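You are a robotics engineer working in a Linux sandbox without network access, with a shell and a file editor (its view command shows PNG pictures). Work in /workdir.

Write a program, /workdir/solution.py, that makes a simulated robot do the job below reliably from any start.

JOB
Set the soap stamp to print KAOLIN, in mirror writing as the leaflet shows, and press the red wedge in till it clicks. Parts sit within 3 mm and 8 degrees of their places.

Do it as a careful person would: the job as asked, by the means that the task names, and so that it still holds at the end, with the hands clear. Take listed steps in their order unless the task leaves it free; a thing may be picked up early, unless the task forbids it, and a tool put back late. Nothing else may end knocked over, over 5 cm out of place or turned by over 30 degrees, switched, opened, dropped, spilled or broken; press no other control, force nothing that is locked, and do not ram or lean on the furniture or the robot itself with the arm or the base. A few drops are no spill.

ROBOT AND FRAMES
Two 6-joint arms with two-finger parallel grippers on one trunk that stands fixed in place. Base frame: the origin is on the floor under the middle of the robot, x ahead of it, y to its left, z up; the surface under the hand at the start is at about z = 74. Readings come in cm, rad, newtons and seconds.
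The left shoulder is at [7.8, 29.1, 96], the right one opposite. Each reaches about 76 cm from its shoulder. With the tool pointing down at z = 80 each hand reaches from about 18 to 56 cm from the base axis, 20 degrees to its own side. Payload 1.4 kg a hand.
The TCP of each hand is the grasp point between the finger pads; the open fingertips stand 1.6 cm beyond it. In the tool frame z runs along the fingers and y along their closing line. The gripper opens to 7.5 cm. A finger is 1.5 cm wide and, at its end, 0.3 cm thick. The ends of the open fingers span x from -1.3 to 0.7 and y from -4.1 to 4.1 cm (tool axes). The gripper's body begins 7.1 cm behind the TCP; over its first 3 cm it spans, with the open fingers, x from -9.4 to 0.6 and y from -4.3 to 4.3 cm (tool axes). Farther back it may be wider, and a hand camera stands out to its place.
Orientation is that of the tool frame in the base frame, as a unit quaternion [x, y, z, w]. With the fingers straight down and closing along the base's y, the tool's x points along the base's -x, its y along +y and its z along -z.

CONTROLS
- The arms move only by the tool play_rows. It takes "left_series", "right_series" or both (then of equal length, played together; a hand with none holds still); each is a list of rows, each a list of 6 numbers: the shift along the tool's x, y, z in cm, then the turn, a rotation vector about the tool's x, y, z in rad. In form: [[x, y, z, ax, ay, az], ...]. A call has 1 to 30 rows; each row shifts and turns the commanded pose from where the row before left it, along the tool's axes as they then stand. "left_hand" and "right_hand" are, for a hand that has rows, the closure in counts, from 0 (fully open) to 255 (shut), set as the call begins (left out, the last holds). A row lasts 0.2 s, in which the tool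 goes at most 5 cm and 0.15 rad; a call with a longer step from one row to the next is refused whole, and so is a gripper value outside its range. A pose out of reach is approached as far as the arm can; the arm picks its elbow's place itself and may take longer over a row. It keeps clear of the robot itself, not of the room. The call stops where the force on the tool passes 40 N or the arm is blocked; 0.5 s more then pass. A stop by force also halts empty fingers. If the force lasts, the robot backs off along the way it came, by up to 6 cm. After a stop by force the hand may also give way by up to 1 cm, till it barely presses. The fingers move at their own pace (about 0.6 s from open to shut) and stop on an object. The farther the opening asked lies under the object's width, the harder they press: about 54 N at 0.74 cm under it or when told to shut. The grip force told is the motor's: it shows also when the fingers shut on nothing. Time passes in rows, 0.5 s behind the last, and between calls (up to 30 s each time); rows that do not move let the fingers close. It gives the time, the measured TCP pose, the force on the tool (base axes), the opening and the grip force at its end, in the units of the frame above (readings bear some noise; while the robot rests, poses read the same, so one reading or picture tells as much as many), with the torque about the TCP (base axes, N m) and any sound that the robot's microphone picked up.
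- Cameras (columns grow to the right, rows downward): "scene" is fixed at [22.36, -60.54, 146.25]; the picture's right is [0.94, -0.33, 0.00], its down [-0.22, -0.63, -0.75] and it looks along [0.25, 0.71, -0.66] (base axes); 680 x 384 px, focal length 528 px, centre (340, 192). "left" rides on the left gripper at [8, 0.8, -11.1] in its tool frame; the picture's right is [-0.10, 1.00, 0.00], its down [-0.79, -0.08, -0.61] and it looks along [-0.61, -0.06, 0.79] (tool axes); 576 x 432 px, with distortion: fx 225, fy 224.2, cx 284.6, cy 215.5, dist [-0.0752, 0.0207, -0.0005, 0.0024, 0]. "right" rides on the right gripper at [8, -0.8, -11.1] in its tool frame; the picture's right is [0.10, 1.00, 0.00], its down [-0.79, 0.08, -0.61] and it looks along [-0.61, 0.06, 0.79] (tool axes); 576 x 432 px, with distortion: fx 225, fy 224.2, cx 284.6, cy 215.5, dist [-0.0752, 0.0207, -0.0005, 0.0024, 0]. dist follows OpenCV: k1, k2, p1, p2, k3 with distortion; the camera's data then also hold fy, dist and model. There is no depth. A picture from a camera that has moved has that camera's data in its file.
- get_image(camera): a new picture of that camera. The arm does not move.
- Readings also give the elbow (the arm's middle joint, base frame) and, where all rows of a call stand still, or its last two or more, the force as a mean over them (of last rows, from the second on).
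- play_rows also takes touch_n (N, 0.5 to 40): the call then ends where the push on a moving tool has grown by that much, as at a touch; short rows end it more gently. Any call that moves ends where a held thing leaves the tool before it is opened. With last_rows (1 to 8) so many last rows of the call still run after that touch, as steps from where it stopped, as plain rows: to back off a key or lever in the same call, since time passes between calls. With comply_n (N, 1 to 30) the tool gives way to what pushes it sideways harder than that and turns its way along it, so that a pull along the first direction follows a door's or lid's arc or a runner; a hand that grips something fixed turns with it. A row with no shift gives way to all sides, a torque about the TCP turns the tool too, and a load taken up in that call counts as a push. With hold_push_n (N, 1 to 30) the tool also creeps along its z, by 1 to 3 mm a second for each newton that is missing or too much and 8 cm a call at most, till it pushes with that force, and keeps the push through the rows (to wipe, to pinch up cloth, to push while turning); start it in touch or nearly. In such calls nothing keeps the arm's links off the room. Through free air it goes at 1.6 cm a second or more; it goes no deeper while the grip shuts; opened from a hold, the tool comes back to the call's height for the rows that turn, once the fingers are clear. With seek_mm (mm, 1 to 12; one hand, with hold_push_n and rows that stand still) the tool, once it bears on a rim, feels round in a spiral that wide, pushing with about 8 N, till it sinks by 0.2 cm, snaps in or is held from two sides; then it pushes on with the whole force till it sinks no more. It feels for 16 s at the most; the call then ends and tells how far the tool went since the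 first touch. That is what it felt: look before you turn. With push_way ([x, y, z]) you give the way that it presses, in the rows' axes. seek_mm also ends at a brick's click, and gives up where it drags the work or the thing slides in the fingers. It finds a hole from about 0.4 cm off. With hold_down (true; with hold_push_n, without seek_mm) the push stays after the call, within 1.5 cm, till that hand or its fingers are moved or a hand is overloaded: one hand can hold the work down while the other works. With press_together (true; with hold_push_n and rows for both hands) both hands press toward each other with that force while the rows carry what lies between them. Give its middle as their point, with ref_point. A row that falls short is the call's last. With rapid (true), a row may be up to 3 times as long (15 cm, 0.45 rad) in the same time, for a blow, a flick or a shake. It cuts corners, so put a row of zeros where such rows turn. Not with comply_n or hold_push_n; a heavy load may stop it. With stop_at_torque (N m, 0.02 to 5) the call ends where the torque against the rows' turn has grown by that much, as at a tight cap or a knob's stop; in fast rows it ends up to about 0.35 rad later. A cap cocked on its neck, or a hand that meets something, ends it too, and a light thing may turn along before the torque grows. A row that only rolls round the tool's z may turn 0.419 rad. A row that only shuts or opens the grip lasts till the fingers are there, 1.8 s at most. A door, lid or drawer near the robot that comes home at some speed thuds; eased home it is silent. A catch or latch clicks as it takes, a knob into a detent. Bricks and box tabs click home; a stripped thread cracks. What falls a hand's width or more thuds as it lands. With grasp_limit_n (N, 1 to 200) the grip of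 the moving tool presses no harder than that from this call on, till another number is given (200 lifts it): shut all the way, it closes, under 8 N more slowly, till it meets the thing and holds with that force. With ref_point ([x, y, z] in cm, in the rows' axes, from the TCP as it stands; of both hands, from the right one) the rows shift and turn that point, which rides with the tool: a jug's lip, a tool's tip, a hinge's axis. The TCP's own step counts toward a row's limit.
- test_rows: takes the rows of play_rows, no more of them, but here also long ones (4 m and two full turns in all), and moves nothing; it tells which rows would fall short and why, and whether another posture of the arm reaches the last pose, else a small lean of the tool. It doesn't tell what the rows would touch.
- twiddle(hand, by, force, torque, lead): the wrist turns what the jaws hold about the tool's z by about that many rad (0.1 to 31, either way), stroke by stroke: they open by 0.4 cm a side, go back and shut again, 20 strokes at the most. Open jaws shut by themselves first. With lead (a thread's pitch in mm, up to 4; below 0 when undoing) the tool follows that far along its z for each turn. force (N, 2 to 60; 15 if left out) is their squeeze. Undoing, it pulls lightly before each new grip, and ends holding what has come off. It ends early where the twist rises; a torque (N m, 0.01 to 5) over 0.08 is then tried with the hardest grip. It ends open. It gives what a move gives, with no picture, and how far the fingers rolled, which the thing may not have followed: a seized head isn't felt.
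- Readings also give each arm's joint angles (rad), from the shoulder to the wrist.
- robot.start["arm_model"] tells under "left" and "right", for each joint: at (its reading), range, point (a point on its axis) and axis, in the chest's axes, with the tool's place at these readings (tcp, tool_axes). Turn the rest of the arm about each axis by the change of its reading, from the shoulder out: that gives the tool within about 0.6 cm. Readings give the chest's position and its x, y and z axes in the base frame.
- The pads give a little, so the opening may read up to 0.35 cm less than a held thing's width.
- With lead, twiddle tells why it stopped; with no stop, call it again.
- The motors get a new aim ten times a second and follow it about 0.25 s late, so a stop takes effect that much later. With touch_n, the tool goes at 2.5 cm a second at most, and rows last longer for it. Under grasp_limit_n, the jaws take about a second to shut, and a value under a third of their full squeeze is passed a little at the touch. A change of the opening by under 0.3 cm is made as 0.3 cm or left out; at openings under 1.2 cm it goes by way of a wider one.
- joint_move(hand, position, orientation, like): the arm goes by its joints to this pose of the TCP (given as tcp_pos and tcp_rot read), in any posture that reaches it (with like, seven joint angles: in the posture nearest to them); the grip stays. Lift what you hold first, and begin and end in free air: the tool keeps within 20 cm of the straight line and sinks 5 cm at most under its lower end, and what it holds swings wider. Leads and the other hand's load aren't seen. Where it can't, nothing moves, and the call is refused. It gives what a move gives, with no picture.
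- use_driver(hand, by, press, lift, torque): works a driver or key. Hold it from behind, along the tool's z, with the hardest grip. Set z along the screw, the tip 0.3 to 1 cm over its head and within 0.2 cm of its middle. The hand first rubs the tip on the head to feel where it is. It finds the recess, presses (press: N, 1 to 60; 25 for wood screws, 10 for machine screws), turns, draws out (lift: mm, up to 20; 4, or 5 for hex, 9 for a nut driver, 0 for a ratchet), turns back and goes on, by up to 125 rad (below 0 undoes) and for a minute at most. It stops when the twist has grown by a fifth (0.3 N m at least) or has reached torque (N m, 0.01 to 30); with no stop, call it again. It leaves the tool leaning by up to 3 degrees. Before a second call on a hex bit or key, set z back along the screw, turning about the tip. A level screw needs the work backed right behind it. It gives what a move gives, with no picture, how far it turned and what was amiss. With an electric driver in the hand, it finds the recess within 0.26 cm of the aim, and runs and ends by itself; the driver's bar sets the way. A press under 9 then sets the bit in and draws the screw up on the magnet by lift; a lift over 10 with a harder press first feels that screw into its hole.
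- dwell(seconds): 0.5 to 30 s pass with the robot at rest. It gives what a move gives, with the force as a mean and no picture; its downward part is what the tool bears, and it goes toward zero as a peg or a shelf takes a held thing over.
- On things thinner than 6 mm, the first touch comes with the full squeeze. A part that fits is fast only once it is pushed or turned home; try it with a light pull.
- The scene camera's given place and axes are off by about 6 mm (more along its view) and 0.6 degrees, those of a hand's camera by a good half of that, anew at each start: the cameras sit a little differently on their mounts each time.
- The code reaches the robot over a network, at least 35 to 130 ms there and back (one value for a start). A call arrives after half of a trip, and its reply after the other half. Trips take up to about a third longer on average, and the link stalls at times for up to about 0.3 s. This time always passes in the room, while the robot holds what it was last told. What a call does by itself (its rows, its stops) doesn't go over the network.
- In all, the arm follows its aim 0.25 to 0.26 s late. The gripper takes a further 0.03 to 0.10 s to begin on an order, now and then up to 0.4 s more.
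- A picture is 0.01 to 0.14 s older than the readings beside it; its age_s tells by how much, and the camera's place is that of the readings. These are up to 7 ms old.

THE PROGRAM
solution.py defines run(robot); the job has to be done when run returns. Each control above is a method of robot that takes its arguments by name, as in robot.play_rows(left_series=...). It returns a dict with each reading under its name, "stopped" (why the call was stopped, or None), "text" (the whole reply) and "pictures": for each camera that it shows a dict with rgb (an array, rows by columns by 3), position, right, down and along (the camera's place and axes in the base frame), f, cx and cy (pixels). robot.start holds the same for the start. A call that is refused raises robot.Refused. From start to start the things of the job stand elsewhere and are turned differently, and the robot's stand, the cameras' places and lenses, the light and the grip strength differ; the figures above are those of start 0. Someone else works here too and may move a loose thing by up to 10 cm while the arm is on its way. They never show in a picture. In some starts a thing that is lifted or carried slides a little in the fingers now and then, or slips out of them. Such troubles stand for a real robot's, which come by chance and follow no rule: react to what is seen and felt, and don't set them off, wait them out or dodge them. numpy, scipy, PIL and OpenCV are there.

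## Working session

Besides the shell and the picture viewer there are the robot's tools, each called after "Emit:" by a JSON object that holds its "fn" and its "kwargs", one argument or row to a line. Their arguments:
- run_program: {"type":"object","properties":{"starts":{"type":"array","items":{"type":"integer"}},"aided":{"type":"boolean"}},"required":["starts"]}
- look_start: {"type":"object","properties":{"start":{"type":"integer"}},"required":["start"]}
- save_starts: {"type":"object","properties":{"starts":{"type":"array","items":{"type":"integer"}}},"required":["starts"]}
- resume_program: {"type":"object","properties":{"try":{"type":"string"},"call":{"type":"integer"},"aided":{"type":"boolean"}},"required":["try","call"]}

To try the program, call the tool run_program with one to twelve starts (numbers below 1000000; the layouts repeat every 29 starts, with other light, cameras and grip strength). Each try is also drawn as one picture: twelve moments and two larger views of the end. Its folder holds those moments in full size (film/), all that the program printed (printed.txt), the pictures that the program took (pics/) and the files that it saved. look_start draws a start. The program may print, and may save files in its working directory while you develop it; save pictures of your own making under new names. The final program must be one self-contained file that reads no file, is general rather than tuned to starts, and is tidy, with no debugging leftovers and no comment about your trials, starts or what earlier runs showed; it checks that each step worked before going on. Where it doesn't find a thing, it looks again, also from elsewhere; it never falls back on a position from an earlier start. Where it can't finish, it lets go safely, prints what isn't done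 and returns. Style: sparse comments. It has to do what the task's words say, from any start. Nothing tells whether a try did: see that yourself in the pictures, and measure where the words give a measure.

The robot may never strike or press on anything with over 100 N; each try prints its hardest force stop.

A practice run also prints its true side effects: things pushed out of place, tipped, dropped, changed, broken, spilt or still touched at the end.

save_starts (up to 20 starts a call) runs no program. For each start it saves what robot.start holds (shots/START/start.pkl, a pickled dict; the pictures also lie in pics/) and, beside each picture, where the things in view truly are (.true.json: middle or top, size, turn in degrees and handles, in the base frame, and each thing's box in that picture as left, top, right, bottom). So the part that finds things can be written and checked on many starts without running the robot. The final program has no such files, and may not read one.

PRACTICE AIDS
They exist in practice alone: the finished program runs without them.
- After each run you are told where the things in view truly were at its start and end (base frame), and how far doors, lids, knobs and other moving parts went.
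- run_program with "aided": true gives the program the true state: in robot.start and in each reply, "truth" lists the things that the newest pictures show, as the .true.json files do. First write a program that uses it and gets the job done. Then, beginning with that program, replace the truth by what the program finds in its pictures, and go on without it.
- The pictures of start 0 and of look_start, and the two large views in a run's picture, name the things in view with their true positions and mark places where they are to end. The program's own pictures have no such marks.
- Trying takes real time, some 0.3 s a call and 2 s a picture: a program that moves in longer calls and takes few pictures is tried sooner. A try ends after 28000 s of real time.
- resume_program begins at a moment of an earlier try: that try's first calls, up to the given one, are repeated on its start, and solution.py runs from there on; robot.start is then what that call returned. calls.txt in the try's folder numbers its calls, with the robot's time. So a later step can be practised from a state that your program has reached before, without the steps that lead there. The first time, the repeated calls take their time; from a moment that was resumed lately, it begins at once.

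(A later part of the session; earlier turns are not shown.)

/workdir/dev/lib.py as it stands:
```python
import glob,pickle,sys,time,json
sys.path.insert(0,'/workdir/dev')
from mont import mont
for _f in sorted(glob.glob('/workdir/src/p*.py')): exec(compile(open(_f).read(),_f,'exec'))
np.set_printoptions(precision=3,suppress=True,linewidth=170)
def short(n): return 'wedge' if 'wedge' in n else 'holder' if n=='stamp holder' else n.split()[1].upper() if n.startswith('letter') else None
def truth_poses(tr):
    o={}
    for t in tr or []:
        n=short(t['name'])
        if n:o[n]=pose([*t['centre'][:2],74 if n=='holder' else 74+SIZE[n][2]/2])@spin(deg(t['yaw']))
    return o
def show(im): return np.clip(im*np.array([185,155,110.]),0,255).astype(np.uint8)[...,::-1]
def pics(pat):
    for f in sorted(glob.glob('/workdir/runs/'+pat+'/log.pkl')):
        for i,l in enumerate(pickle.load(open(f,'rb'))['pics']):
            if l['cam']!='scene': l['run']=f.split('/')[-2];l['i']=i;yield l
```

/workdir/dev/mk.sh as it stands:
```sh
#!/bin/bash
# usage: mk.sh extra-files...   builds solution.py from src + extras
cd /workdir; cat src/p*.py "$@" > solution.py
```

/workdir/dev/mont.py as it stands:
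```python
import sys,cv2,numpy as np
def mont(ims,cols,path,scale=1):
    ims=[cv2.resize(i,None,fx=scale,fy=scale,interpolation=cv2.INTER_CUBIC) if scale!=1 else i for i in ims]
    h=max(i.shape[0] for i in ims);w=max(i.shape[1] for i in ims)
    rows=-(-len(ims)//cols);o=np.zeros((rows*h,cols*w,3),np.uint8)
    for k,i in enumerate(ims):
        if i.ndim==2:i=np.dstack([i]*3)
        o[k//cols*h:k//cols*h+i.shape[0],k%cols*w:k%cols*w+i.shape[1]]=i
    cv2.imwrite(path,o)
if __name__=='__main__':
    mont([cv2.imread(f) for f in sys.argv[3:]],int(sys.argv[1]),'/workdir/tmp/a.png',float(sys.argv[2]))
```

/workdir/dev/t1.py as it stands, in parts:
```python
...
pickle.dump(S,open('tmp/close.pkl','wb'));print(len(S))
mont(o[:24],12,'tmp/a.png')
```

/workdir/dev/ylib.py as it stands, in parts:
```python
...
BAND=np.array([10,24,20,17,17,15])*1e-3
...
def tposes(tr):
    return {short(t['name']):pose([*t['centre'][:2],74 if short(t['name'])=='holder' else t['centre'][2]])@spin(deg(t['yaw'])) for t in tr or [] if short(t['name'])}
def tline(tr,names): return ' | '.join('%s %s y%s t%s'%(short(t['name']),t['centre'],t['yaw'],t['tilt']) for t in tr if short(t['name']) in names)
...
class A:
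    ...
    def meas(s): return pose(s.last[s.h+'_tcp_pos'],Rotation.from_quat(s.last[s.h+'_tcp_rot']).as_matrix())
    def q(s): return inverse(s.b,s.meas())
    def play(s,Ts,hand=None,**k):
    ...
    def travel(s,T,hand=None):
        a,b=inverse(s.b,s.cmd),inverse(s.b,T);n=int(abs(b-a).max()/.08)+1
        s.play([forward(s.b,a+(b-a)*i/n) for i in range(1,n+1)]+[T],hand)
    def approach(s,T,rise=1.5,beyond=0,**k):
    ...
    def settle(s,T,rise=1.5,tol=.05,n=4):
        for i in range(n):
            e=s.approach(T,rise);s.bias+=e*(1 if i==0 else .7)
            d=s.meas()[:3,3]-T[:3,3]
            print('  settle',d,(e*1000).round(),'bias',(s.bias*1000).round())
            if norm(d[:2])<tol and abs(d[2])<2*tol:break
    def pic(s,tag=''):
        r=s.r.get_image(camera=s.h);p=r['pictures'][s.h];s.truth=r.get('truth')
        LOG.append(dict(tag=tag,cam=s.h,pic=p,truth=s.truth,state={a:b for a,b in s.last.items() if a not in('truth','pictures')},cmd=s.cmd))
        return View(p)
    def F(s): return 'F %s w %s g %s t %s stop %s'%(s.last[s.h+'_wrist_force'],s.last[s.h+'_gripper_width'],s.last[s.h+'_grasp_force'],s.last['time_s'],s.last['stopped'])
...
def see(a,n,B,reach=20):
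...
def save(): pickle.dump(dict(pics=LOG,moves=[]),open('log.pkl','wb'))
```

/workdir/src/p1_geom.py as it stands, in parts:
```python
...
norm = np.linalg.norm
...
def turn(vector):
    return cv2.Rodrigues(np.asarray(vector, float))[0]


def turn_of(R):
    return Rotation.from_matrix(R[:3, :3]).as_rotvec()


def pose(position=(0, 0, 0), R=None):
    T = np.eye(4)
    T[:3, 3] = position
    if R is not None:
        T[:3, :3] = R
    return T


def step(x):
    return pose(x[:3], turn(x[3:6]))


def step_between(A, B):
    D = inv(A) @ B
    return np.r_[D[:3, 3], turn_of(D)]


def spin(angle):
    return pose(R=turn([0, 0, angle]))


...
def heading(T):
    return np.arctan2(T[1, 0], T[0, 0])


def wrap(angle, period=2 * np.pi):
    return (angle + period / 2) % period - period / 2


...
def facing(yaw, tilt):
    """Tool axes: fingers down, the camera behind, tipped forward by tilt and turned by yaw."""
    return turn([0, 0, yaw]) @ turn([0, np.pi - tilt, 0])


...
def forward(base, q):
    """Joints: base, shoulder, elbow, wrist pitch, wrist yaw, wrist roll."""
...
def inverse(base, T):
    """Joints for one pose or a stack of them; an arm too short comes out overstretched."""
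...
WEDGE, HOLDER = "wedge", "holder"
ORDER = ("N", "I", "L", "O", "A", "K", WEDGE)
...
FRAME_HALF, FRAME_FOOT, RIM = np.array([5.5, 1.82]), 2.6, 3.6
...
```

```bash
cd /workdir; head -75 runs/010_start0/printed.txt | cut -c1-220; cat > dev/v1.py <<'E'
from lib import *
o=[]
for l in pics(sys.argv[1]):
    im=l['pic']['rgb'][70:260,170:400,::-1].copy();cv2.putText(im,l['tag'],(3,14),0,.5,(255,255,255),1);o.append(im)
a=int(sys.argv[2]) if len(sys.argv)>2 else 0
mont(o[a:a+28],7,'tmp/a.png')
E
python dev/v1.py '010*'
```

```text
  settle [0.06 0.05 0.05] [ -3.   9. -14.  13.  -4.  -2.] bias [-3. -1. -6.  6. -4. -2.]
  see N 0.105
seen [47.71 13.26 74.89] [   4.34   -2.04 -173.32]
  settle [-0.03  0.22 -0.12] [-3. -3.  1. -2.  1. -5.] bias [-6. -4. -6.  4. -2. -7.]
  settle [ 0.   -0.06  0.09] [ 0.  2.  1. -1. -2.  3.] bias [-6. -3. -5.  3. -4. -5.]
  see N 0.128
seen [47.57 13.28 75.05] [   5.69   -0.24 -172.81]
  settle [ 0.12 -0.15 -0.07] [ 3. -4.  6.  2.  3.  1.] bias [-3. -8.  1.  5. -1. -4.]
  settle [-0.09  0.01  0.01] [-1.  1. -3. -1. -5. -4.] bias [-3. -7. -1.  4. -4. -7.]
  settle [-0.02  0.14 -0.02] [ -2.   7. -14.  12.   0.  -2.] bias [ -5.  -2. -11.  13.  -4.  -8.]
  settle [ 0.08 -0.02  0.04] [ -0.  -7.  14. -11.  -1.  -0.] bias [-5. -7. -1.  5. -5. -8.]
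N [47.7, 13.8, 75.2] y-176.0 t0
shut F [0.6, 0.8, 4.2] w 1.94 g 14.3 t 29.1 stop None [ 0.13 -0.02  0.01]
N [47.7, 13.7, 75.2] y-176.0 t0
up F [-0.7, 0.0, -0.2] w 1.94 g 14.6 t 30.1 stop None N [47.2, 13.9, 80.6] y-176.0 t1
  settle [-0.23  0.06 -0.27] [ 3. -5. -5.  2.  1.  4.] bias [ -2. -11.  -7.   7.  -4.  -5.]
  settle [0.08 0.1  0.03] [-1.  4. -4.  5.  4. -6.] bias [ -3.  -8. -10.  10.  -1.  -9.]
holder [28.2, 5.8, 75.8] y-178.0 t0 | N [32.3, 6.9, 80.8] y179.0 t3
  settle [0.03 0.05 0.02] [-1.  2. -2.  2.  1.  1.] bias [ -4.  -6. -12.  12.   0.  -8.]
  settle [ 0.05 -0.07 -0.07] [-1. -4.  2.  2. -4. -3.] bias [ -5.  -9. -10.  13.  -3. -11.]
  settle [0.   0.1  0.11] [-2.  1.  2. -8.  2.  4.] bias [-7. -8. -9.  8. -2. -8.]
  settle [-0.07 -0.01 -0.16] [ 1. -1. -5.  8. -2. -5.] bias [ -6.  -9. -12.  14.  -3. -12.]
hover holder [28.2, 5.8, 75.8] y-178.0 t0 | N [31.9, 6.0, 78.9] y-178.0 t3 want [31.95  5.93 79.1 ]
  settle [-0.06 -0.03 -0.02] [ 1.  1. -2.  1.  0.  3.] bias [ -4.  -8. -14.  15.  -3.  -8.]
  settle [ 0.    0.04 -0.01] [ 0.  1. -2.  1.  3.  2.] bias [ -4.  -7. -16.  16.  -1.  -7.]
hover holder [28.2, 5.8, 75.8] y-178.0 t0 | N [31.9, 6.0, 79.1] y-178.0 t3 want [31.95  5.93 79.1 ]
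  settle [0.05 0.04 0.07] [-3.  0.  2. -3. -3. -5.] bias [ -7.  -7. -13.  13.  -4. -11.]
  settle [-0.04  0.01  0.03] [ 3.  0.  1. -4.  6.  7.] bias [ -5.  -7. -13.  10.   0.  -7.]
hover holder [28.2, 5.8, 75.8] y-178.0 t0 | N [32.0, 5.9, 79.1] y-178.0 t3 want [31.95  5.93 79.1 ]
in F [0.7, -0.6, 4.8] w 1.94 g 14.9 t 63.7 stop None [-0.03  0.02 -1.15] holder [28.2, 5.8, 75.8] y-178.0 t0 | N [32.0, 5.9, 78.0] y-178.0 t3
slide F [-0.9, -0.1, 3.3] w 1.94 g 14.7 t 64.7 stop None [-0.02  0.06 -1.16] holder [28.2, 5.8, 75.8] y-178.0 t0 | N [32.0, 5.9, 78.0] y-178.0 t3
slide F [-3.1, 0.9, 4.2] w 1.94 g 14.7 t 65.8 stop None [ 0.02  0.08 -1.18] holder [28.2, 5.8, 75.8] y-178.0 t0 | N [32.0, 5.9, 78.0] y-178.0 t3
slide F [-2.8, 0.9, 3.5] w 1.94 g 14.8 t 66.8 stop None [ 0.07  0.1  -1.18] holder [28.2, 5.8, 75.8] y-178.0 t0 | N [32.0, 5.9, 78.0] y-178.0 t4
rel F [-3.0, 1.8, 2.4] w 2.77 g 0.1 t 68.4 stop None [ 0.04  0.16 -1.43] holder [28.2, 5.8, 75.8] y-178.0 t0 | N [31.9, 5.9, 77.9] y-178.0 t0
after holder [28.2, 5.8, 75.8] y-178.0 t0 | N [31.9, 5.9, 77.9] y-178.0 t0 | I [42.6, -1.1, 75.2] y41.0 t0 | L [48.8, -2.5, 75.2] y-149.0 t0 | O [61.5, 3.4, 75.2] y-46.0 t0 | A [48.0, 24.5, 75.2] y64.0 t0 | K [38.5, -9.1
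  settle [ 0.03 -0.11  0.26] [ 1.  8. -5.  4. -3. -2.] bias [ -4.   1. -17.  14.  -3.  -9.]
  see I 0.112
seen [42.72 -2.21 74.98] [   0.77   -3.35 -136.39]
  settle [-0.01  0.11  0.01] [-1. -1.  4. -7.  3.  3.] bias [ -5.  -0. -13.   7.  -0.  -6.]
  settle [-0.1   0.02 -0.09] [  1.   8. -20.  17.   1.  -1.] bias [ -5.   6. -27.  19.   0.  -7.]
  see I 0.122
seen [42.53 -2.2  75.1 ] [   1.98   -3.44 -135.97]
  settle [ 0.06 -0.05  0.04] [-2. -2.  5. -3. -6.  2.] bias [ -6.   3. -22.  16.  -6.  -5.]
  settle [-0.04 -0.04 -0.07] [ 3. -1.  0.  0.  4.  3.] bias [ -5.   2. -22.  16.  -3.  -3.]
  settle [-0.04  0.01 -0.06] [ 1. -3.  4. -4.  1. -5.] bias [ -4.   0. -19.  13.  -2.  -6.]
I [42.6, -1.1, 75.2] y41.0 t0
shut F [-1.2, 1.1, 2.8] w 1.94 g 14.2 t 92.4 stop None [-0.12  0.03 -0.23]
I [42.6, -1.0, 75.2] y41.0 t0
up F [-0.6, 0.3, -0.7] w 1.94 g 13.8 t 93.4 stop None I [42.3, -0.8, 80.6] y41.0 t2
  settle [-0.01 -0.03 -0.16] [ 2. -7.  4. -1.  2.  1.] bias [ -3.  -7. -15.  12.  -1.  -5.]
holder [28.2, 5.8, 75.8] y-178.0 t0 | I [31.2, 6.8, 81.0] y-1.0 t3
  settle [-0.1  -0.03 -0.  ] [ 1. -2.  2. -5. -4.  0.] bias [ -2.  -9. -13.   8.  -5.  -5.]
  settle [-0.05  0.1  -0.02] [ -0.   6. -10.   7.   3.   2.] bias [ -2.  -5. -20.  13.  -3.  -4.]
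  settle [-0.01 -0.01  0.02] [-1. -0.  1. -1. -3. -3.] bias [ -3.  -5. -19.  12.  -5.  -6.]
hover holder [28.2, 5.8, 75.8] y-178.0 t0 | I [30.8, 5.9, 79.1] y2.0 t3 want [30.75  5.89 79.1 ]
  settle [ 0.06 -0.01 -0.03] [ 2. -2.  3. -1.  6. -0.] bias [ -1.  -7. -16.  12.   1.  -6.]
  settle [-0.06 -0.02  0.11] [ 1.  3. -1. -3. -0.  3.] bias [ -0.  -5. -17.  10.   1.  -4.]
  settle [ 0.01  0.01 -0.06] [-1.  4. -9. 12. -2. -3.] bias [ -1.  -2. -23.  18.  -0.  -6.]
hover holder [28.2, 5.8, 75.8] y-178.0 t0 | I [30.8, 5.9, 79.0] y2.0 t3 want [30.75  5.89 79.1 ]
  settle [ 0.1  -0.06 -0.03] [-2. -4.  5. -1. -3.  2.] bias [ -3.  -6. -18.  17.  -3.  -4.]
  settle [ 0.03  0.01 -0.1 ] [ 0. -0. -4.  7.  3.  0.] bias [ -3.  -6. -21.  22.  -1.  -4.]
  settle [-0.03  0.09  0.13] [-1.  5. -3. -3. -0. -1.] bias [ -3.  -2. -23.  20.  -1.  -5.]
  settle [0.01 0.14 0.04] [-2.  0.  1. -6.  2. -2.] bias [ -5.  -2. -22.  16.   0.  -6.]
hover holder [28.2, 5.8, 75.8] y-178.0 t0 | I [30.7, 6.0, 79.2] y2.0 t3 want [30.75  5.89 79.1 ]
in F [0.2, -0.7, 4.3] w 1.94 g 13.7 t 130.0 stop None [-0.3  -0.01 -1.06] holder [28.2, 5.8, 75.8] y-178.0 t0 | I [30.3, 5.9, 78.1] y2.0 t3
slide F [-1.4, 0.5, 3.3] w 1.94 g 13.9 t 131.1 stop None [-0.29  0.03 -1.08] holder [28.2, 5.8, 75.8] y-178.0 t0 | I [30.3, 5.9, 78.1] y2.0 t3
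slide F [-2.8, 0.7, 4.4] w 1.94 g 13.4 t 132.1 stop None [-0.25  0.07 -1.09] holder [28.2, 5.8, 75.8] y-178.0 t0 | I [30.4, 5.9, 78.1] y2.0 t4
slide F [-3.6, 1.2, 3.9] w 1.94 g 14.2 t 133.1 stop None [-0.21  0.08 -1.1 ] holder [28.2, 5.8, 75.8] y-178.0 t0 | I [30.4, 5.9, 78.1] y2.0 t4
rel F [-2.8, 2.0, 3.3] w 2.74 g 0.0 t 134.6 stop None [-0.2   0.29 -1.07] holder [28.2, 5.8, 75.8] y-178.0 t0 | I [30.3, 5.9, 77.9] y4.0 t0
after holder [28.2, 5.8, 75.8] y-178.0 t0 | N [32.3, 5.9, 77.9] y-177.0 t0 | I [30.3, 5.9, 77.9] y4.0 t0 | L [48.8, -2.5, 75.2] y-149.0 t0 | O [61.5, 3.4, 75.2] y-46.0 t0 | A [48.0, 24.5, 75.2] y64.0 t0 | K [38.5, -9.1, 
  TEXT ['left hand out of reach, approached as far as the arm can: row 19 (row 19: joint 4 at its end (1 is at the shoulder); short by 2.1 cm and 0.0 rad)']
  settle [-6.    3.91 -1.75] [  -4.  393. -828.  440.   -4.   -7.] bias [  -9.  391. -850.  456.   -4.  -13.]
  settle [-10.66   6.68  -2.57] [    1.   568. -1199.   598.     3.     3.] bias [   -9.   788. -1689.   875.    -2.   -11.]
  settle [-20.8   13.05  -4.66] [   -3.   900. -1907.   999.    -3.     1.] bias [  -10.  1418. -3024.  1574.    -4.   -10.]
  TEXT ["left hand out of reach, approached as far as the arm can: row 2 (row 2: the arm would meet the robot's body; short by 2.2 cm and 0.017 rad)"]
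```

View /workdir/tmp/a.png

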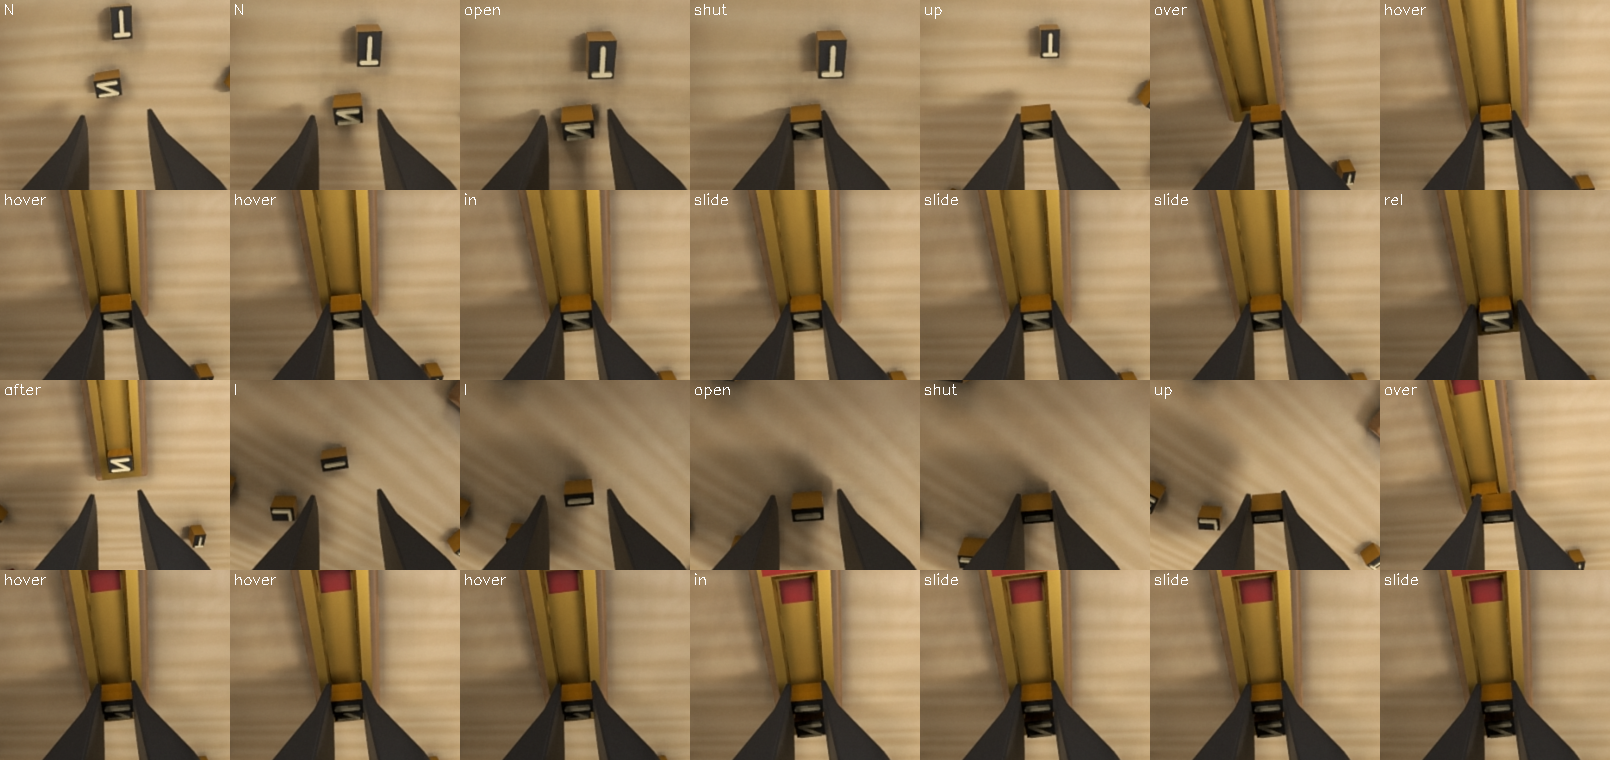

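```bash
cd /workdir; cat > dev/lay.py <<'E'
from lib import *
import os
def layout(k):
    o={}
    for c in('scene','left','right'):
        for t in json.load(open(f'/workdir/shots/{k}/pics/000_{c}.true.json'))['things']: o[t['name']]=t
    return o
if __name__=='__main__':
  for k in range(29):
    tp=truth_poses(layout(k).values())
    print(k,' '.join('%s(%.0f,%.0f,%.0f)'%(n[0] if n!='holder' else 'H',*tp[n][:2,3],np.degrees(heading(tp[n]))) if n in tp else n+'?' for n in('holder',)+ORDER))
E
cd dev; python lay.py
```

```text
0 H(28,6,-178) N(48,14,-176) I(43,-1,41) L(49,-2,-149) O(62,3,-46) A(48,24,64) K(38,-9,-153) w(49,-12,-163)
1 H(32,3,71) N(62,-6,10) I(57,0,-6) L(48,-3,158) O(51,-9,54) A(54,3,22) K(45,2,8) w(41,25,-41)
2 H(36,-4,89) N(44,3,-163) I(49,10,-178) L(52,7,159) O(52,-15,-46) A(56,10,170) K(54,2,-110) w(62,5,66)
3 H(41,18,157) N(36,28,-126) I(52,11,-18) L(53,25,42) O(63,7,-10) A(53,32,-171) K(59,20,179) w(39,-0,-9)
4 H(51,7,-12) N(41,4,-123) I(49,-9,-39) L(63,1,5) O(43,-1,142) A(38,17,-42) K(35,-7,-160) w(55,15,115)
5 H(56,21,66) N(51,32,-40) I(44,-8,57) L(34,17,13) O(52,6,-39) A(49,-8,-171) K(59,-9,-15) w(54,-2,-166)
6 H(44,6,-99) N(54,8,69) I(59,-14,-109) L(34,30,-108) O(61,18,145) A(34,15,178) K(45,16,82) w(58,13,-43)
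7 H(48,8,-179) N(41,-1,120) I(33,-5,-93) L(54,-6,-79) O(62,18,105) A(49,21,-122) K(37,1,-165) w(42,25,-16)
8 H(46,6,-128) N(57,16,39) I(58,-4,98) L(34,-12,-5) O(45,-15,-52) A(60,23,-107) K(35,-0,-106) w(60,6,13)
9 H(44,6,-97) N(49,15,141) I(63,9,-124) L(53,3,-25) O(54,24,134) A(49,19,-177) K(46,-6,9) w(34,3,-47)
10 H(34,-2,25) N(40,20,49) I(54,9,115) L(47,30,64) O(55,31,-153) A(38,40,-117) K(39,9,-136) w(51,22,147)
11 H(52,5,-101) N(42,-10,151) I(50,-5,-95) L(44,-17,-115) O(34,-20,-120) A(43,-4,0) K(55,-23,-4) w(38,-7,3)
12 H(63,2,-98) N(52,13,-121) I(48,17,84) L(56,33,89) O(36,16,-133) A(58,14,-119) K(46,26,36) w(39,28,-78)
13 H(40,-10,-21) N(33,5,5) I(54,-4,-154) L(53,12,150) O(34,-19,131) A(58,-11,123) K(38,0,6) w(56,18,-132)
14 H(49,-3,-33) N(52,-20,87) I(40,8,147) L(60,-3,-12) O(38,-1,136) A(42,21,-72) K(49,16,-33) w(47,-24,91)
15 H(39,9,-14) N(24,18,61) I(41,25,-79) L(50,11,-112) O(61,10,-66) A(42,36,82) K(43,-14,-131) w(28,11,17)
16 H(36,-18,66) N(70,2,-173) I(52,-3,94) L(49,0,64) O(43,-4,88) A(52,19,-57) K(38,8,-111) w(35,16,-177)
17 H(35,-13,27) N(30,16,-6) I(38,5,69) L(44,-3,179) O(55,9,177) A(46,2,-31) K(59,2,-143) w(54,2,-58)
18 H(40,24,179) N(47,11,-134) I(31,16,-178) L(60,15,150) O(35,30,87) A(52,18,-95) K(55,-2,127) w(45,16,-115)
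19 H(59,2,121) N(48,18,149) I(47,7,168) L(56,25,150) O(40,17,-25) A(47,22,-168) K(52,14,76) w(52,-10,-144)
20 H(30,18,112) N(33,6,-85) I(61,10,-33) L(62,28,-16) O(36,-0,170) A(44,-4,-136) K(30,-12,85) w(54,9,-130)
21 H(46,12,106) N(35,36,151) I(59,10,-1) L(28,29,115) O(32,0,-152) A(56,0,-88) K(45,2,136) w(37,21,150)
22 H(30,19,82) N(47,-4,126) I(59,11,113) L(62,6,-136) O(44,-12,75) A(45,6,104) K(53,-15,76) w(61,14,-84)
23 H(45,-1,78) N(48,-17,-12) I(60,-19,174) L(40,17,82) O(54,12,-141) A(63,-8,73) K(54,2,44) w(34,2,-165)
24 H(54,16,-92) N(45,7,92) I(50,-6,-69) L(67,18,92) O(48,1,-108) A(39,34,0) K(64,23,-26) w(58,28,-43)
25 H(25,10,88) N(35,17,46) I(45,-14,25) L(49,-1,155) O(59,10,-51) A(40,24,2) K(50,-13,-54) w(41,-18,-137)
26 H(55,17,157) N(48,3,-160) I(55,-12,-96) L(45,14,-120) O(41,10,25) A(35,-0,-98) K(52,-9,-180) w(45,-6,-35)
27 H(54,16,152) N(39,14,97) I(45,5,125) L(60,32,53) O(53,8,-124) A(42,21,171) K(70,10,-63) w(55,-7,48)
28 H(35,8,128) N(45,5,153) I(52,5,92) L(49,16,-45) O(32,18,-179) A(30,28,-34) K(56,15,69) w(29,-12,0)
```

```bash
cd /workdir; cat > dev/e7.py <<'E'
def run(robot):
  try:
    a=A(robot,'left');o=A(robot,'right');o.travel(pose([26,-38,98],facing(0,.17)))
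    tp=tposes(robot.start['truth']);H=tp['holder']
    n=WEDGE;B=tp[n]@spin(np.pi)@spin(np.pi)
    G=pose((.5,0,1.6+.15),facing(np.pi,.1))
    a.travel(pose((0,0,12))@B@G,hand=120)
    a.settle(pose((0,0,4))@B@G@pose((-1,0,0)),tol=.2)
    B=see(a,n,B)
    a.settle(pose((0,0,1.8))@B@G,tol=.1)
    B=see(a,n,B,8);print('seen',B[:3,3],np.degrees(turn_of(B)))
    a.settle(B@G,tol=.08)
    a.pic('open');print(tline(a.truth,[n]))
    a.play([a.cmd]*6,hand=255,grasp_limit_n=15);a.pic('shut');print('shut',a.F(),tline(a.truth,[n]))
    a.play([pose((0,0,8))@a.cmd]);a.pic('up');print('up',a.F(),tline(a.truth,[n]))
    S=H@pose((4,0,RIM+1.05+.3));T=S@G
    print(inverse(a.b,pose((0,0,4))@T))
    a.travel(pose((0,0,4))@T)
    a.settle(pose((0,0,1.5))@T,tol=.2);a.pic('over');print(tline(a.truth,[n,'holder']))
    for k in range(3):
        now=tposes(a.truth)[n];M=a.meas()
        dy=wrap(heading(S)-heading(now),np.pi)
        T=pose(M[:3,3]+S[:3,3]-now[:3,3],turn([0,0,dy])@M[:3,:3])
        a.settle(T,n=2);a.pic('hover');print('hover',tline(a.truth,[n,'holder']),'want',S[:3,3])
    a.approach(T,beyond=1.3);a.pic('in');print('in',a.F(),a.meas()[:3,3]-T[:3,3],tline(a.truth,[n,'holder']))
    a.play([a.cmd]*4,hand=140);a.pic('rel');print('rel',a.F(),a.meas()[:3,3]-T[:3,3],tline(a.truth,[n,'holder']))
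    a.play([pose((0,0,4))@a.cmd]);a.pic('after');print('after',tline(a.truth,[n,'holder']))
    a.play([a.cmd]*4,hand=255,grasp_limit_n=200)
    P=pose((0,0,.5))@T@pose((.5,0,0))
    a.settle(P,n=2);a.pic('top')
    a.approach(P,beyond=1);a.pic('touch');print('touch',a.F(),a.meas()[:3,3]-P[:3,3],tline(a.truth,[n,'holder']))
    for f in (6,10,14,18,24,30):
        a.play([a.cmd]*5,hold_push_n=f);a.pic('p%d'%f);print('push',f,a.F(),a.meas()[:3,3]-P[:3,3],tline(a.truth,[n,'holder']))
    print(a.last['text'])
    a.play([pose((0,0,4))@a.cmd]);a.pic('after');print('after',a.meas()[:3,3]-a.cmd[:3,3],tline(a.truth,[n,'holder']))
  finally: save()
E
dev/mk.sh dev/ylib.py dev/e7.py
```

```text
(no output)
```

Emit:
{"fn": "run_program", "kwargs": {
  "starts": [23],
  "aided": true
}}

```text
start 23: the program ran to its end; ended at 94 s after 58 calls; force stops 0; side effects: st wedge is still touched; picture: runs/011_start23/film.png
truly, at the start (base frame, cm): stamp holder middle [44.6, -0.6, 75.8], turned 78.0 degrees; letter n block middle [47.5, -17.2, 75.2], turned -12.0 degrees; letter i block middle [59.5, -19.4, 75.2], turned 174.0 degrees; letter l block middle [39.7, 17.0, 75.2], turned 82.0 degrees; letter o block middle [53.7, 12.0, 75.2], turned -141.0 degrees; letter a block middle [63.0, -7.6, 75.2], turned 73.0 degrees; letter k block middle [53.5, 2.5, 75.2], turned 44.0 degrees; lock wedge middle [33.6, 2.5, 75.0], turned -165.0 degrees; letter t block middle [43.3, 10.0, 75.2], turned -90.0 degrees; battery pack middle [47.3, 28.0, 76.2], turned -90.0 degrees; kaolin dose jar middle [56.3, 26.5, 76.7], turned -90.0 degrees; clamp knob middle [47.3, 35.5, 75.0], turned -90.0 degrees; letter e block middle [49.8, -13.0, 75.2], turned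 -90.0 degrees; stand post middle [47.3, 42.5, 82.8], turned -90.0 degrees; mould tube middle [53.3, -31.0, 80.0], turned -90.0 degrees; oats dose jar middle [64.8, 26.5, 76.7], turned -90.0 degrees
truly, at the end (base frame, cm): stamp holder middle [44.3, -0.5, 75.8], turned 80.0 degrees; letter n block middle [47.5, -17.2, 75.2], turned -12.0 degrees; letter i block middle [59.5, -19.4, 75.2], turned 174.0 degrees; letter l block middle [39.7, 17.0, 75.2], turned 82.0 degrees; letter o block middle [53.7, 12.0, 75.2], turned -141.0 degrees; letter a block middle [63.0, -7.6, 75.2], turned 73.0 degrees; letter k block middle [53.5, 2.5, 75.2], turned 44.0 degrees; lock wedge middle [45.6, 3.3, 78.6], turned 80.0 degrees; letter t block middle [43.3, 10.0, 75.2], turned -90.0 degrees; letter e block middle [49.8, -13.0, 75.2], turned -90.0 degrees; battery pack middle [47.3, 28.0, 76.2], turned -90.0 degrees; kaolin dose jar middle [56.3, 26.5, 76.7], turned -90.0 degrees; oats dose jar middle [64.8, 26.5, 76.7], turned -90.0 degrees; silicone end plug middle [47.8, -40.0, 75.0], turned -90.0 degrees; soap stamp leaflet middle [78.7, -2.2, 87.3], turned -98.0 degrees; mould tube middle [53.3, -31.0, 80.0], turned -90.0 degrees
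0.08  0.07 -1.  ] holder [44.6, -0.6, 75.8] y78.0 t0 | wedge [45.5, 3.4, 78.0] y78.0 t10
rel F [-0.2, -0.1, 0.7] w 3.36 g 0.1 t 71.7 stop None [ 0.04  0.06 -0.9 ] holder [44.6, -0.6, 75.8] y78.0 t0 | wedge [45.5, 3.4, 77.9] y77.0 t0
after holder [44.6, -0.6, 75.8] y78.0 t0 | wedge [45.4, 3.4, 77.9] y78.0 t6
  settle [-0.05  0.2  -0.2 ] [ -5.   4. -16.   9.  -6. -10.] bias [ -7.   1. -15.  11. -11.  -8.]
  settle [-0.05 -0.01  0.14] [ 1.  4. -1. -2.  2.  4.] bias [ -6.   3. -16.  10.  -9.  -5.]
touch F [0.7, -1.3, 7.1] w 1.91 g 54.0 t 82.8 stop None [ 0.05 -0.15 -0.41] holder [44.3, -0.5, 75.8] y81.0 t0 | wedge [45.5, 3.3, 78.6] y80.0 t2
push 6 F [0.6, -0.8, 7.4] w 1.91 g 53.9 t 84.4 stop None [ 0.05 -0.15 -0.41] holder [44.3, -0.5, 75.8] y81.0 t0 | wedge [45.5, 3.3, 78.6] y80.0 t2
push 10 F [-0.8, -0.1, 7.4] w 1.91 g 53.6 t 86.0 stop None [ 0.05 -0.16 -0.46] holder [44.3, -0.5, 75.8] y81.0 t0 | wedge [45.5, 3.3, 78.6] y80.0 t2
push 14 F [0.8, -1.2, 13.3] w 1.91 g 53.7 t 87.6 stop None [ 0.06 -0.19 -0.5 ] holder [44.3, -0.5, 75.8] y81.0 t0 | wedge [45.5, 3.3, 78.6] y80.0 t2
push 18 F [-0.6, 0.0, 14.8] w 1.91 g 54.2 t 89.2 stop None [ 0.05 -0.21 -0.55] holder [44.3, -0.5, 75.8] y81.0 t0 | wedge [45.5, 3.3, 78.6] y80.0 t1
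push 24 F [-1.5, 1.9, 20.5] w 1.91 g 54.3 t 91.0 stop None [ 0.06 -0.31 -0.67] holder [44.3, -0.5, 75.8] y81.0 t0 | wedge [45.5, 3.3, 78.6] y80.0 t1
push 30 F [-4.6, 3.4, 25.3] w 1.91 g 53.9 t 92.7 stop None [-0.02 -0.37 -0.79] holder [44.3, -0.5, 75.8] y80.0 t0 | wedge [45.6, 3.3, 78.6] y80.0 t1
time_s: 92.7
left_tcp_pos: [45.54, 3.65, 79.98]
left_tcp_rot: [0.775, 0.631, -0.032, 0.031]
left_wrist_force: [-4.6, 3.4, 25.3]
left_mean force: [-3.48, 1.63, 22.41]
left_torque: [-0.26, 0.1, -0.09]
left_gripper_width: 1.91
left_grasp_force: 53.9
left_joint angles: [0.644, 0.976, 0.0, 1.094, 1.025, 1.494, -1.129]
left_elbow: [25.08, 15.7, 110.81]
right_tcp_pos: [25.95, -38.17, 97.81]
right_tcp_rot: [0.003, 0.997, -0.003, 0.079]
right_wrist_force: [0.0, -0.3, -0.5]
right_mean force: [0.71, -0.12, 0.24]
right_torque: [0.01, 0.01, -0.02]
right_gripper_width: 7.51
right_grasp_force: 0.1
right_joint angles: [-0.358, -0.199, 0.0, 1.997, 1.194, 1.522, -0.347]
right_elbow: [2.99, -28.89, 121.9]
left joints allow a turn about the tool's z of: [0.873, -3.316]
chest position: [-0.03, 0.0, 95.99]
chest axes: [[1.0, 0.0, 0.0005], [0.0, 1.0, 0.0], [-0.0005, 0.0, 1.0]]
after [ 0.36 -0.57 -2.2 ] holder [44.3, -0.5, 75.8] y80.0 t0 | wedge [45.6, 3.3, 78.6] y80.0 t1
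```

```bash
cd /workdir; grep -v settle runs/011_start23/printed.txt | head -18| cut -c1-220;  python dev/v1.py '011*'
```

```text
  see wedge 0.102
  see wedge 0.068
seen [33.42  1.33 74.87] [  12.38   -1.22 -165.13]
wedge [33.6, 2.5, 75.0] y-165.0 t0
shut F [0.5, -1.6, 4.1] w 1.94 g 14.9 t 36.1 stop None wedge [33.7, 1.9, 75.0] y-166.0 t0
up F [-0.4, 0.6, -0.1] w 1.94 g 15.2 t 37.4 stop None wedge [33.6, 2.0, 81.4] y-165.0 t0
[-0.64  0.93  0.99  1.18  0.09  1.14]
holder [44.6, -0.6, 75.8] y78.0 t0 | wedge [45.3, 3.5, 80.8] y78.0 t10
hover holder [44.6, -0.6, 75.8] y78.0 t0 | wedge [45.5, 3.5, 79.1] y78.0 t10 want [45.43  3.31 78.95]
hover holder [44.6, -0.6, 75.8] y78.0 t0 | wedge [45.4, 3.3, 79.2] y78.0 t10 want [45.43  3.31 78.95]
hover holder [44.6, -0.6, 75.8] y78.0 t0 | wedge [45.5, 3.4, 78.9] y78.0 t10 want [45.43  3.31 78.95]
in F [-0.3, -0.9, 5.9] w 1.94 g 14.8 t 69.2 stop None [ 0.08  0.07 -1.  ] holder [44.6, -0.6, 75.8] y78.0 t0 | wedge [45.5, 3.4, 78.0] y78.0 t10
rel F [-0.2, -0.1, 0.7] w 3.36 g 0.1 t 71.7 stop None [ 0.04  0.06 -0.9 ] holder [44.6, -0.6, 75.8] y78.0 t0 | wedge [45.5, 3.4, 77.9] y77.0 t0
after holder [44.6, -0.6, 75.8] y78.0 t0 | wedge [45.4, 3.4, 77.9] y78.0 t6
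touch F [0.7, -1.3, 7.1] w 1.91 g 54.0 t 82.8 stop None [ 0.05 -0.15 -0.41] holder [44.3, -0.5, 75.8] y81.0 t0 | wedge [45.5, 3.3, 78.6] y80.0 t2
push 6 F [0.6, -0.8, 7.4] w 1.91 g 53.9 t 84.4 stop None [ 0.05 -0.15 -0.41] holder [44.3, -0.5, 75.8] y81.0 t0 | wedge [45.5, 3.3, 78.6] y80.0 t2
push 10 F [-0.8, -0.1, 7.4] w 1.91 g 53.6 t 86.0 stop None [ 0.05 -0.16 -0.46] holder [44.3, -0.5, 75.8] y81.0 t0 | wedge [45.5, 3.3, 78.6] y80.0 t2
push 14 F [0.8, -1.2, 13.3] w 1.91 g 53.7 t 87.6 stop None [ 0.06 -0.19 -0.5 ] holder [44.3, -0.5, 75.8] y81.0 t0 | wedge [45.5, 3.3, 78.6] y80.0 t2
```

View /workdir/tmp/a.png

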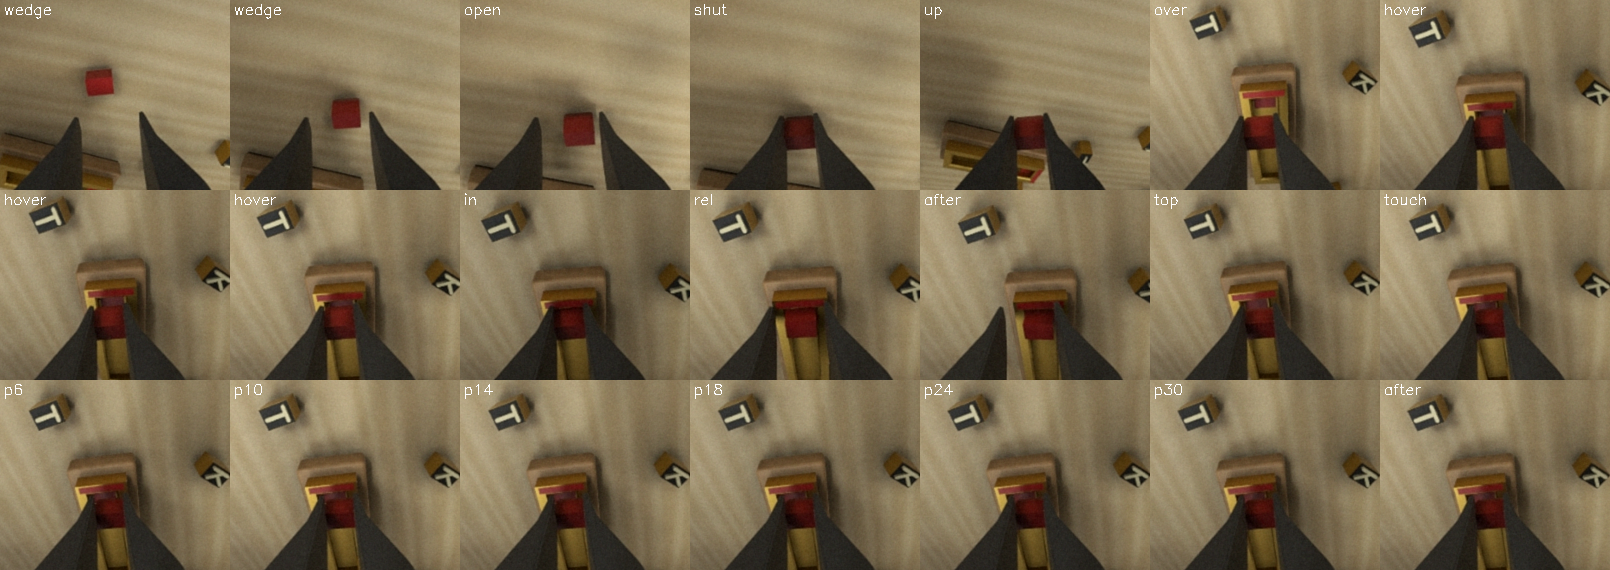

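```bash
cd /workdir; cat >> dev/ylib.py <<'E'
def follow(s,Ts,hand=None,dz=.6,**k):
    """deadband-compensated path from the measured pose"""
    P=s.meas();Q=[inverse(s.b,P)]
    for T in Ts:
        d=step_between(P,T);n=int(max(1,np.ceil(norm(d[:3])/dz),np.ceil(norm(d[3:])/.1)))
        for i in range(n):
            P=P@step(step_between(P,T)/(n-i));Q.append(inverse(s.b,P))
    b=np.clip(inverse(s.b,s.cmd)-Q[0]-s.bias,-BAND,BAND);path=[]
    for u,v in zip(Q,Q[1:]):
        nb=np.where(abs(v-u)>3e-4,np.sign(v-u)*BAND,b)
        if abs(nb-b).max()>.008:path.append(u+s.bias+nb)
        b=nb;path.append(v+s.bias+b)
    s.play([forward(s.b,u) for u in path+path[-1:]],hand,**k)
    print('  follow err',s.meas()[:3,3]-P[:3,3],((Q[-1]-s.q())*1000).round())
A.follow=follow
E
python - <<'E'
s=open('/workdir/dev/e7.py').read()
i=s.index("    a.play([pose((0,0,4))@a.cmd]);a.pic('after');print('after',tline")
s=s[:i]+'''    a.follow([pose((0,0,3))@a.meas()]);a.pic('after');print('after',tline(a.truth,[n,'holder']))
    a.play([a.cmd]*4,hand=255,grasp_limit_n=200)
    P=pose((0,0,.6))@T@pose((-.5,0,0))
    a.settle(P,n=2);a.pic('top')
    a.approach(P,beyond=1.2);a.pic('touch');print('touch',a.F(),a.meas()[:3,3]-P[:3,3],tline(a.truth,[n,'holder']))
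    for f in (10,14,18,24,30):
        a.play([a.cmd]*5,hold_push_n=f);a.pic('p%d'%f);print('push',f,a.F(),a.meas()[:3,3]-P[:3,3],tline(a.truth,[n,'holder']),[k for k in a.last if not k.startswith(('left','right','chest'))])
    a.cmd=a.meas();a.play([pose((0,0,6))@a.cmd]);a.pic('after');print('after',a.meas()[:3,3]-a.cmd[:3,3],tline(a.truth,[n,'holder']))
    M=a.meas();a.last=robot.joint_move(hand='left',position=list(M[:3,3]+[0,0,1]),orientation=list(Rotation.from_matrix(M[:3,:3]).as_quat()));a.cmd=pose((0,0,1))@M
    P=pose(-4*H[:3,0]+[0,0,-1])@P
    a.travel(pose((0,0,4))@P,hand=20);a.settle(pose((0,0,1))@P,n=2);a.follow([pose((0,0,-1.2))@P]);a.pic('astride')
    a.play([a.cmd]*6,hand=255,grasp_limit_n=30);a.pic('held');print('held',a.F(),tline(a.truth,[n,'holder']))
    M=a.meas();a.follow([pose((0,0,2))@M]);a.pic('lift');print('lift',a.F(),tline(a.truth,[n,'holder']))
    M=pose((-10,4,0))@M@spin(-.7);a.follow([pose((0,0,2))@M,M],dz=1.5);a.pic('moved');print('moved',a.F(),tline(a.truth,[n,'holder']))
    a.play([a.cmd]*4,hand=0);a.follow([pose((0,0,8))@a.meas()],dz=1.5)
  finally: save()
'''
s=s.replace("    a.settle(pose((0,0,4))@B@G@pose((-1,0,0)),tol=.2)","    a.settle(pose((0,0,4))@B@G@pose((-1,0,0)),tol=.2)")
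open('/workdir/dev/e8.py','w').write(s)
E
dev/mk.sh dev/ylib.py dev/e8.py
```

```text
(no output)
```

Emit:
{"fn": "run_program", "kwargs": {
  "starts": [23],
  "aided": true
}}

```text
start 23: the program ran to its end; ended at 105 s after 66 calls; force stops 0; side effects: none; picture: runs/012_start23/film.png
truly, at the start (base frame, cm): stamp holder middle [44.6, -0.6, 75.8], turned 78.0 degrees; letter n block middle [47.5, -17.2, 75.2], turned -12.0 degrees; letter i block middle [59.5, -19.4, 75.2], turned 174.0 degrees; letter l block middle [39.7, 17.0, 75.2], turned 82.0 degrees; letter o block middle [53.7, 12.0, 75.2], turned -141.0 degrees; letter a block middle [63.0, -7.6, 75.2], turned 73.0 degrees; letter k block middle [53.5, 2.5, 75.2], turned 44.0 degrees; lock wedge middle [33.6, 2.5, 75.0], turned -165.0 degrees; letter t block middle [43.3, 10.0, 75.2], turned -90.0 degrees; battery pack middle [47.3, 28.0, 76.2], turned -90.0 degrees; kaolin dose jar middle [56.3, 26.5, 76.7], turned -90.0 degrees; clamp knob middle [47.3, 35.5, 75.0], turned -90.0 degrees; letter e block middle [49.8, -13.0, 75.2], turned -90.0 degrees; stand post middle [47.3, 42.5, 82.8], turned -90.0 degrees; mould tube middle [53.3, -31.0, 80.0], turned -90.0 degrees; oats dose jar middle [64.8, 26.5, 76.7], turned -90.0 degrees
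truly, at the end (base frame, cm): stamp holder middle [34.4, 3.6, 75.8], turned 117.0 degrees; letter n block middle [47.5, -17.2, 75.2], turned -12.0 degrees; letter i block middle [59.5, -19.4, 75.2], turned 174.0 degrees; letter l block middle [39.7, 17.0, 75.2], turned 82.0 degrees; letter o block middle [53.7, 12.0, 75.2], turned -141.0 degrees; letter a block middle [63.0, -7.6, 75.2], turned 73.0 degrees; letter k block middle [53.5, 2.5, 75.2], turned 44.0 degrees; lock wedge middle [32.5, 7.3, 77.8], turned 118.0 degrees; letter t block middle [43.3, 10.0, 75.2], turned -90.0 degrees; letter e block middle [49.8, -13.0, 75.2], turned -90.0 degrees; battery pack middle [47.3, 28.0, 76.2], turned -90.0 degrees; silicone end plug middle [47.8, -40.0, 75.0], turned -90.0 degrees; kaolin dose jar middle [56.3, 26.5, 76.7], turned -90.0 degrees; mould tube middle [53.3, -31.0, 80.0], turned -90.0 degrees; flower screen middle [56.8, -40.0, 75.1], turned -90.0 degrees; oats dose jar middle [64.8, 26.5, 76.7], turned -90.0 degrees
 [-0.1  -0.14 -0.74] holder [44.6, -0.6, 75.8] y78.0 t0 | wedge [45.5, 3.3, 77.9] y78.0 t0
  follow err [-0.08  0.12 -0.11] [ -1.  -8.   9. -13.  -2.  -2.]
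after holder [44.6, -0.6, 75.8] y78.0 t0 | wedge [45.5, 3.3, 77.9] y78.0 t0
  settle [ 0.08 -0.09 -0.01] [ 0. -9. 16. -9.  1.  3.] bias [-4. -7.  5.  1. -7. -3.]
  settle [-0.22  0.14  0.01] [  1.  16. -29.  16.   2.   4.] bias [ -3.   4. -16.  12.  -6.   0.]
touch F [1.9, -2.0, 7.8] w 0.0 g 41.9 t 73.3 stop None [ 0.07  0.02 -0.3 ] holder [44.6, -0.6, 75.8] y78.0 t0 | wedge [45.5, 3.4, 77.9] y78.0 t4
push 10 F [0.8, -0.9, 10.0] w 0.0 g 41.8 t 74.9 stop None [ 0.12  0.01 -0.34] holder [44.6, -0.6, 75.8] y78.0 t0 | wedge [45.5, 3.4, 77.8] y78.0 t4 ['stopped', 'text', 'time_s', 'truth', 'pictures']
push 14 F [1.0, -1.3, 12.6] w 0.0 g 41.0 t 76.5 stop None [ 0.12 -0.02 -0.42] holder [44.6, -0.6, 75.8] y78.0 t0 | wedge [45.5, 3.4, 77.8] y78.0 t5 ['stopped', 'text', 'time_s', 'truth', 'pictures']
push 18 F [-1.0, -0.2, 15.0] w 0.0 g 41.7 t 78.1 stop None [ 0.09 -0.07 -0.48] holder [44.6, -0.6, 75.8] y78.0 t0 | wedge [45.5, 3.4, 77.8] y78.0 t5 ['stopped', 'text', 'time_s', 'truth', 'pictures']
  TEXT ['heard: snap']
push 24 F [-2.7, 0.7, 18.8] w 0.0 g 41.6 t 79.8 stop None [ 0.06 -0.09 -0.65] holder [44.6, -0.6, 75.8] y78.0 t0 | wedge [45.6, 3.4, 77.8] y78.0 t4 ['stopped', 'text', 'time_s', 'heard', 'truth', 'pictures']
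push 30 F [-5.7, 1.4, 23.8] w 0.0 g 42.1 t 81.4 stop None [ 0.05 -0.1  -0.78] holder [44.6, -0.6, 75.8] y78.0 t0 | wedge [45.6, 3.4, 77.8] y78.0 t4 ['stopped', 'text', 'time_s', 'truth', 'pictures']
after [-0.03  0.   -5.63] holder [44.6, -0.6, 75.8] y78.0 t0 | wedge [45.5, 3.4, 77.8] y78.0 t0
  settle [ 0.01  0.29 -0.11] [-5. -2.  0. -6. -1. -5.] bias [ -8.   1. -16.   6.  -7.  -5.]
  settle [ 0.06 -0.32  0.23] [  4.  -9.  26. -13.  -0.   4.] bias [-5. -5.  3. -4. -7. -2.]
  follow err [-0.04  0.02  0.17] [  1.  10. -13.   7.   1.   1.]
held F [-0.2, -0.2, 2.7] w 3.65 g 27.2 t 95.2 stop None holder [44.6, -0.6, 75.8] y78.0 t0 | wedge [45.5, 3.4, 77.8] y78.0 t0
  follow err [-0.24  0.06 -1.1 ] [ -1. -15. -14.  17. -10.  -0.]
lift F [1.0, -1.5, -5.6] w 3.65 g 27.2 t 97.0 stop None holder [44.3, -0.6, 76.4] y78.0 t1 | wedge [45.2, 3.3, 78.4] y78.0 t1
  follow err [-0.46  0.16 -0.03] [ 14.   1.  -5. -11.  22.   2.]
moved F [0.8, -2.1, 7.5] w 3.65 g 26.5 t 100.2 stop None holder [34.4, 3.7, 75.9] y117.0 t1 | wedge [32.6, 7.3, 77.8] y118.0 t1
  follow err [0.02 0.03 0.21] [-1.  6. -1. -1.  1.  6.]
```

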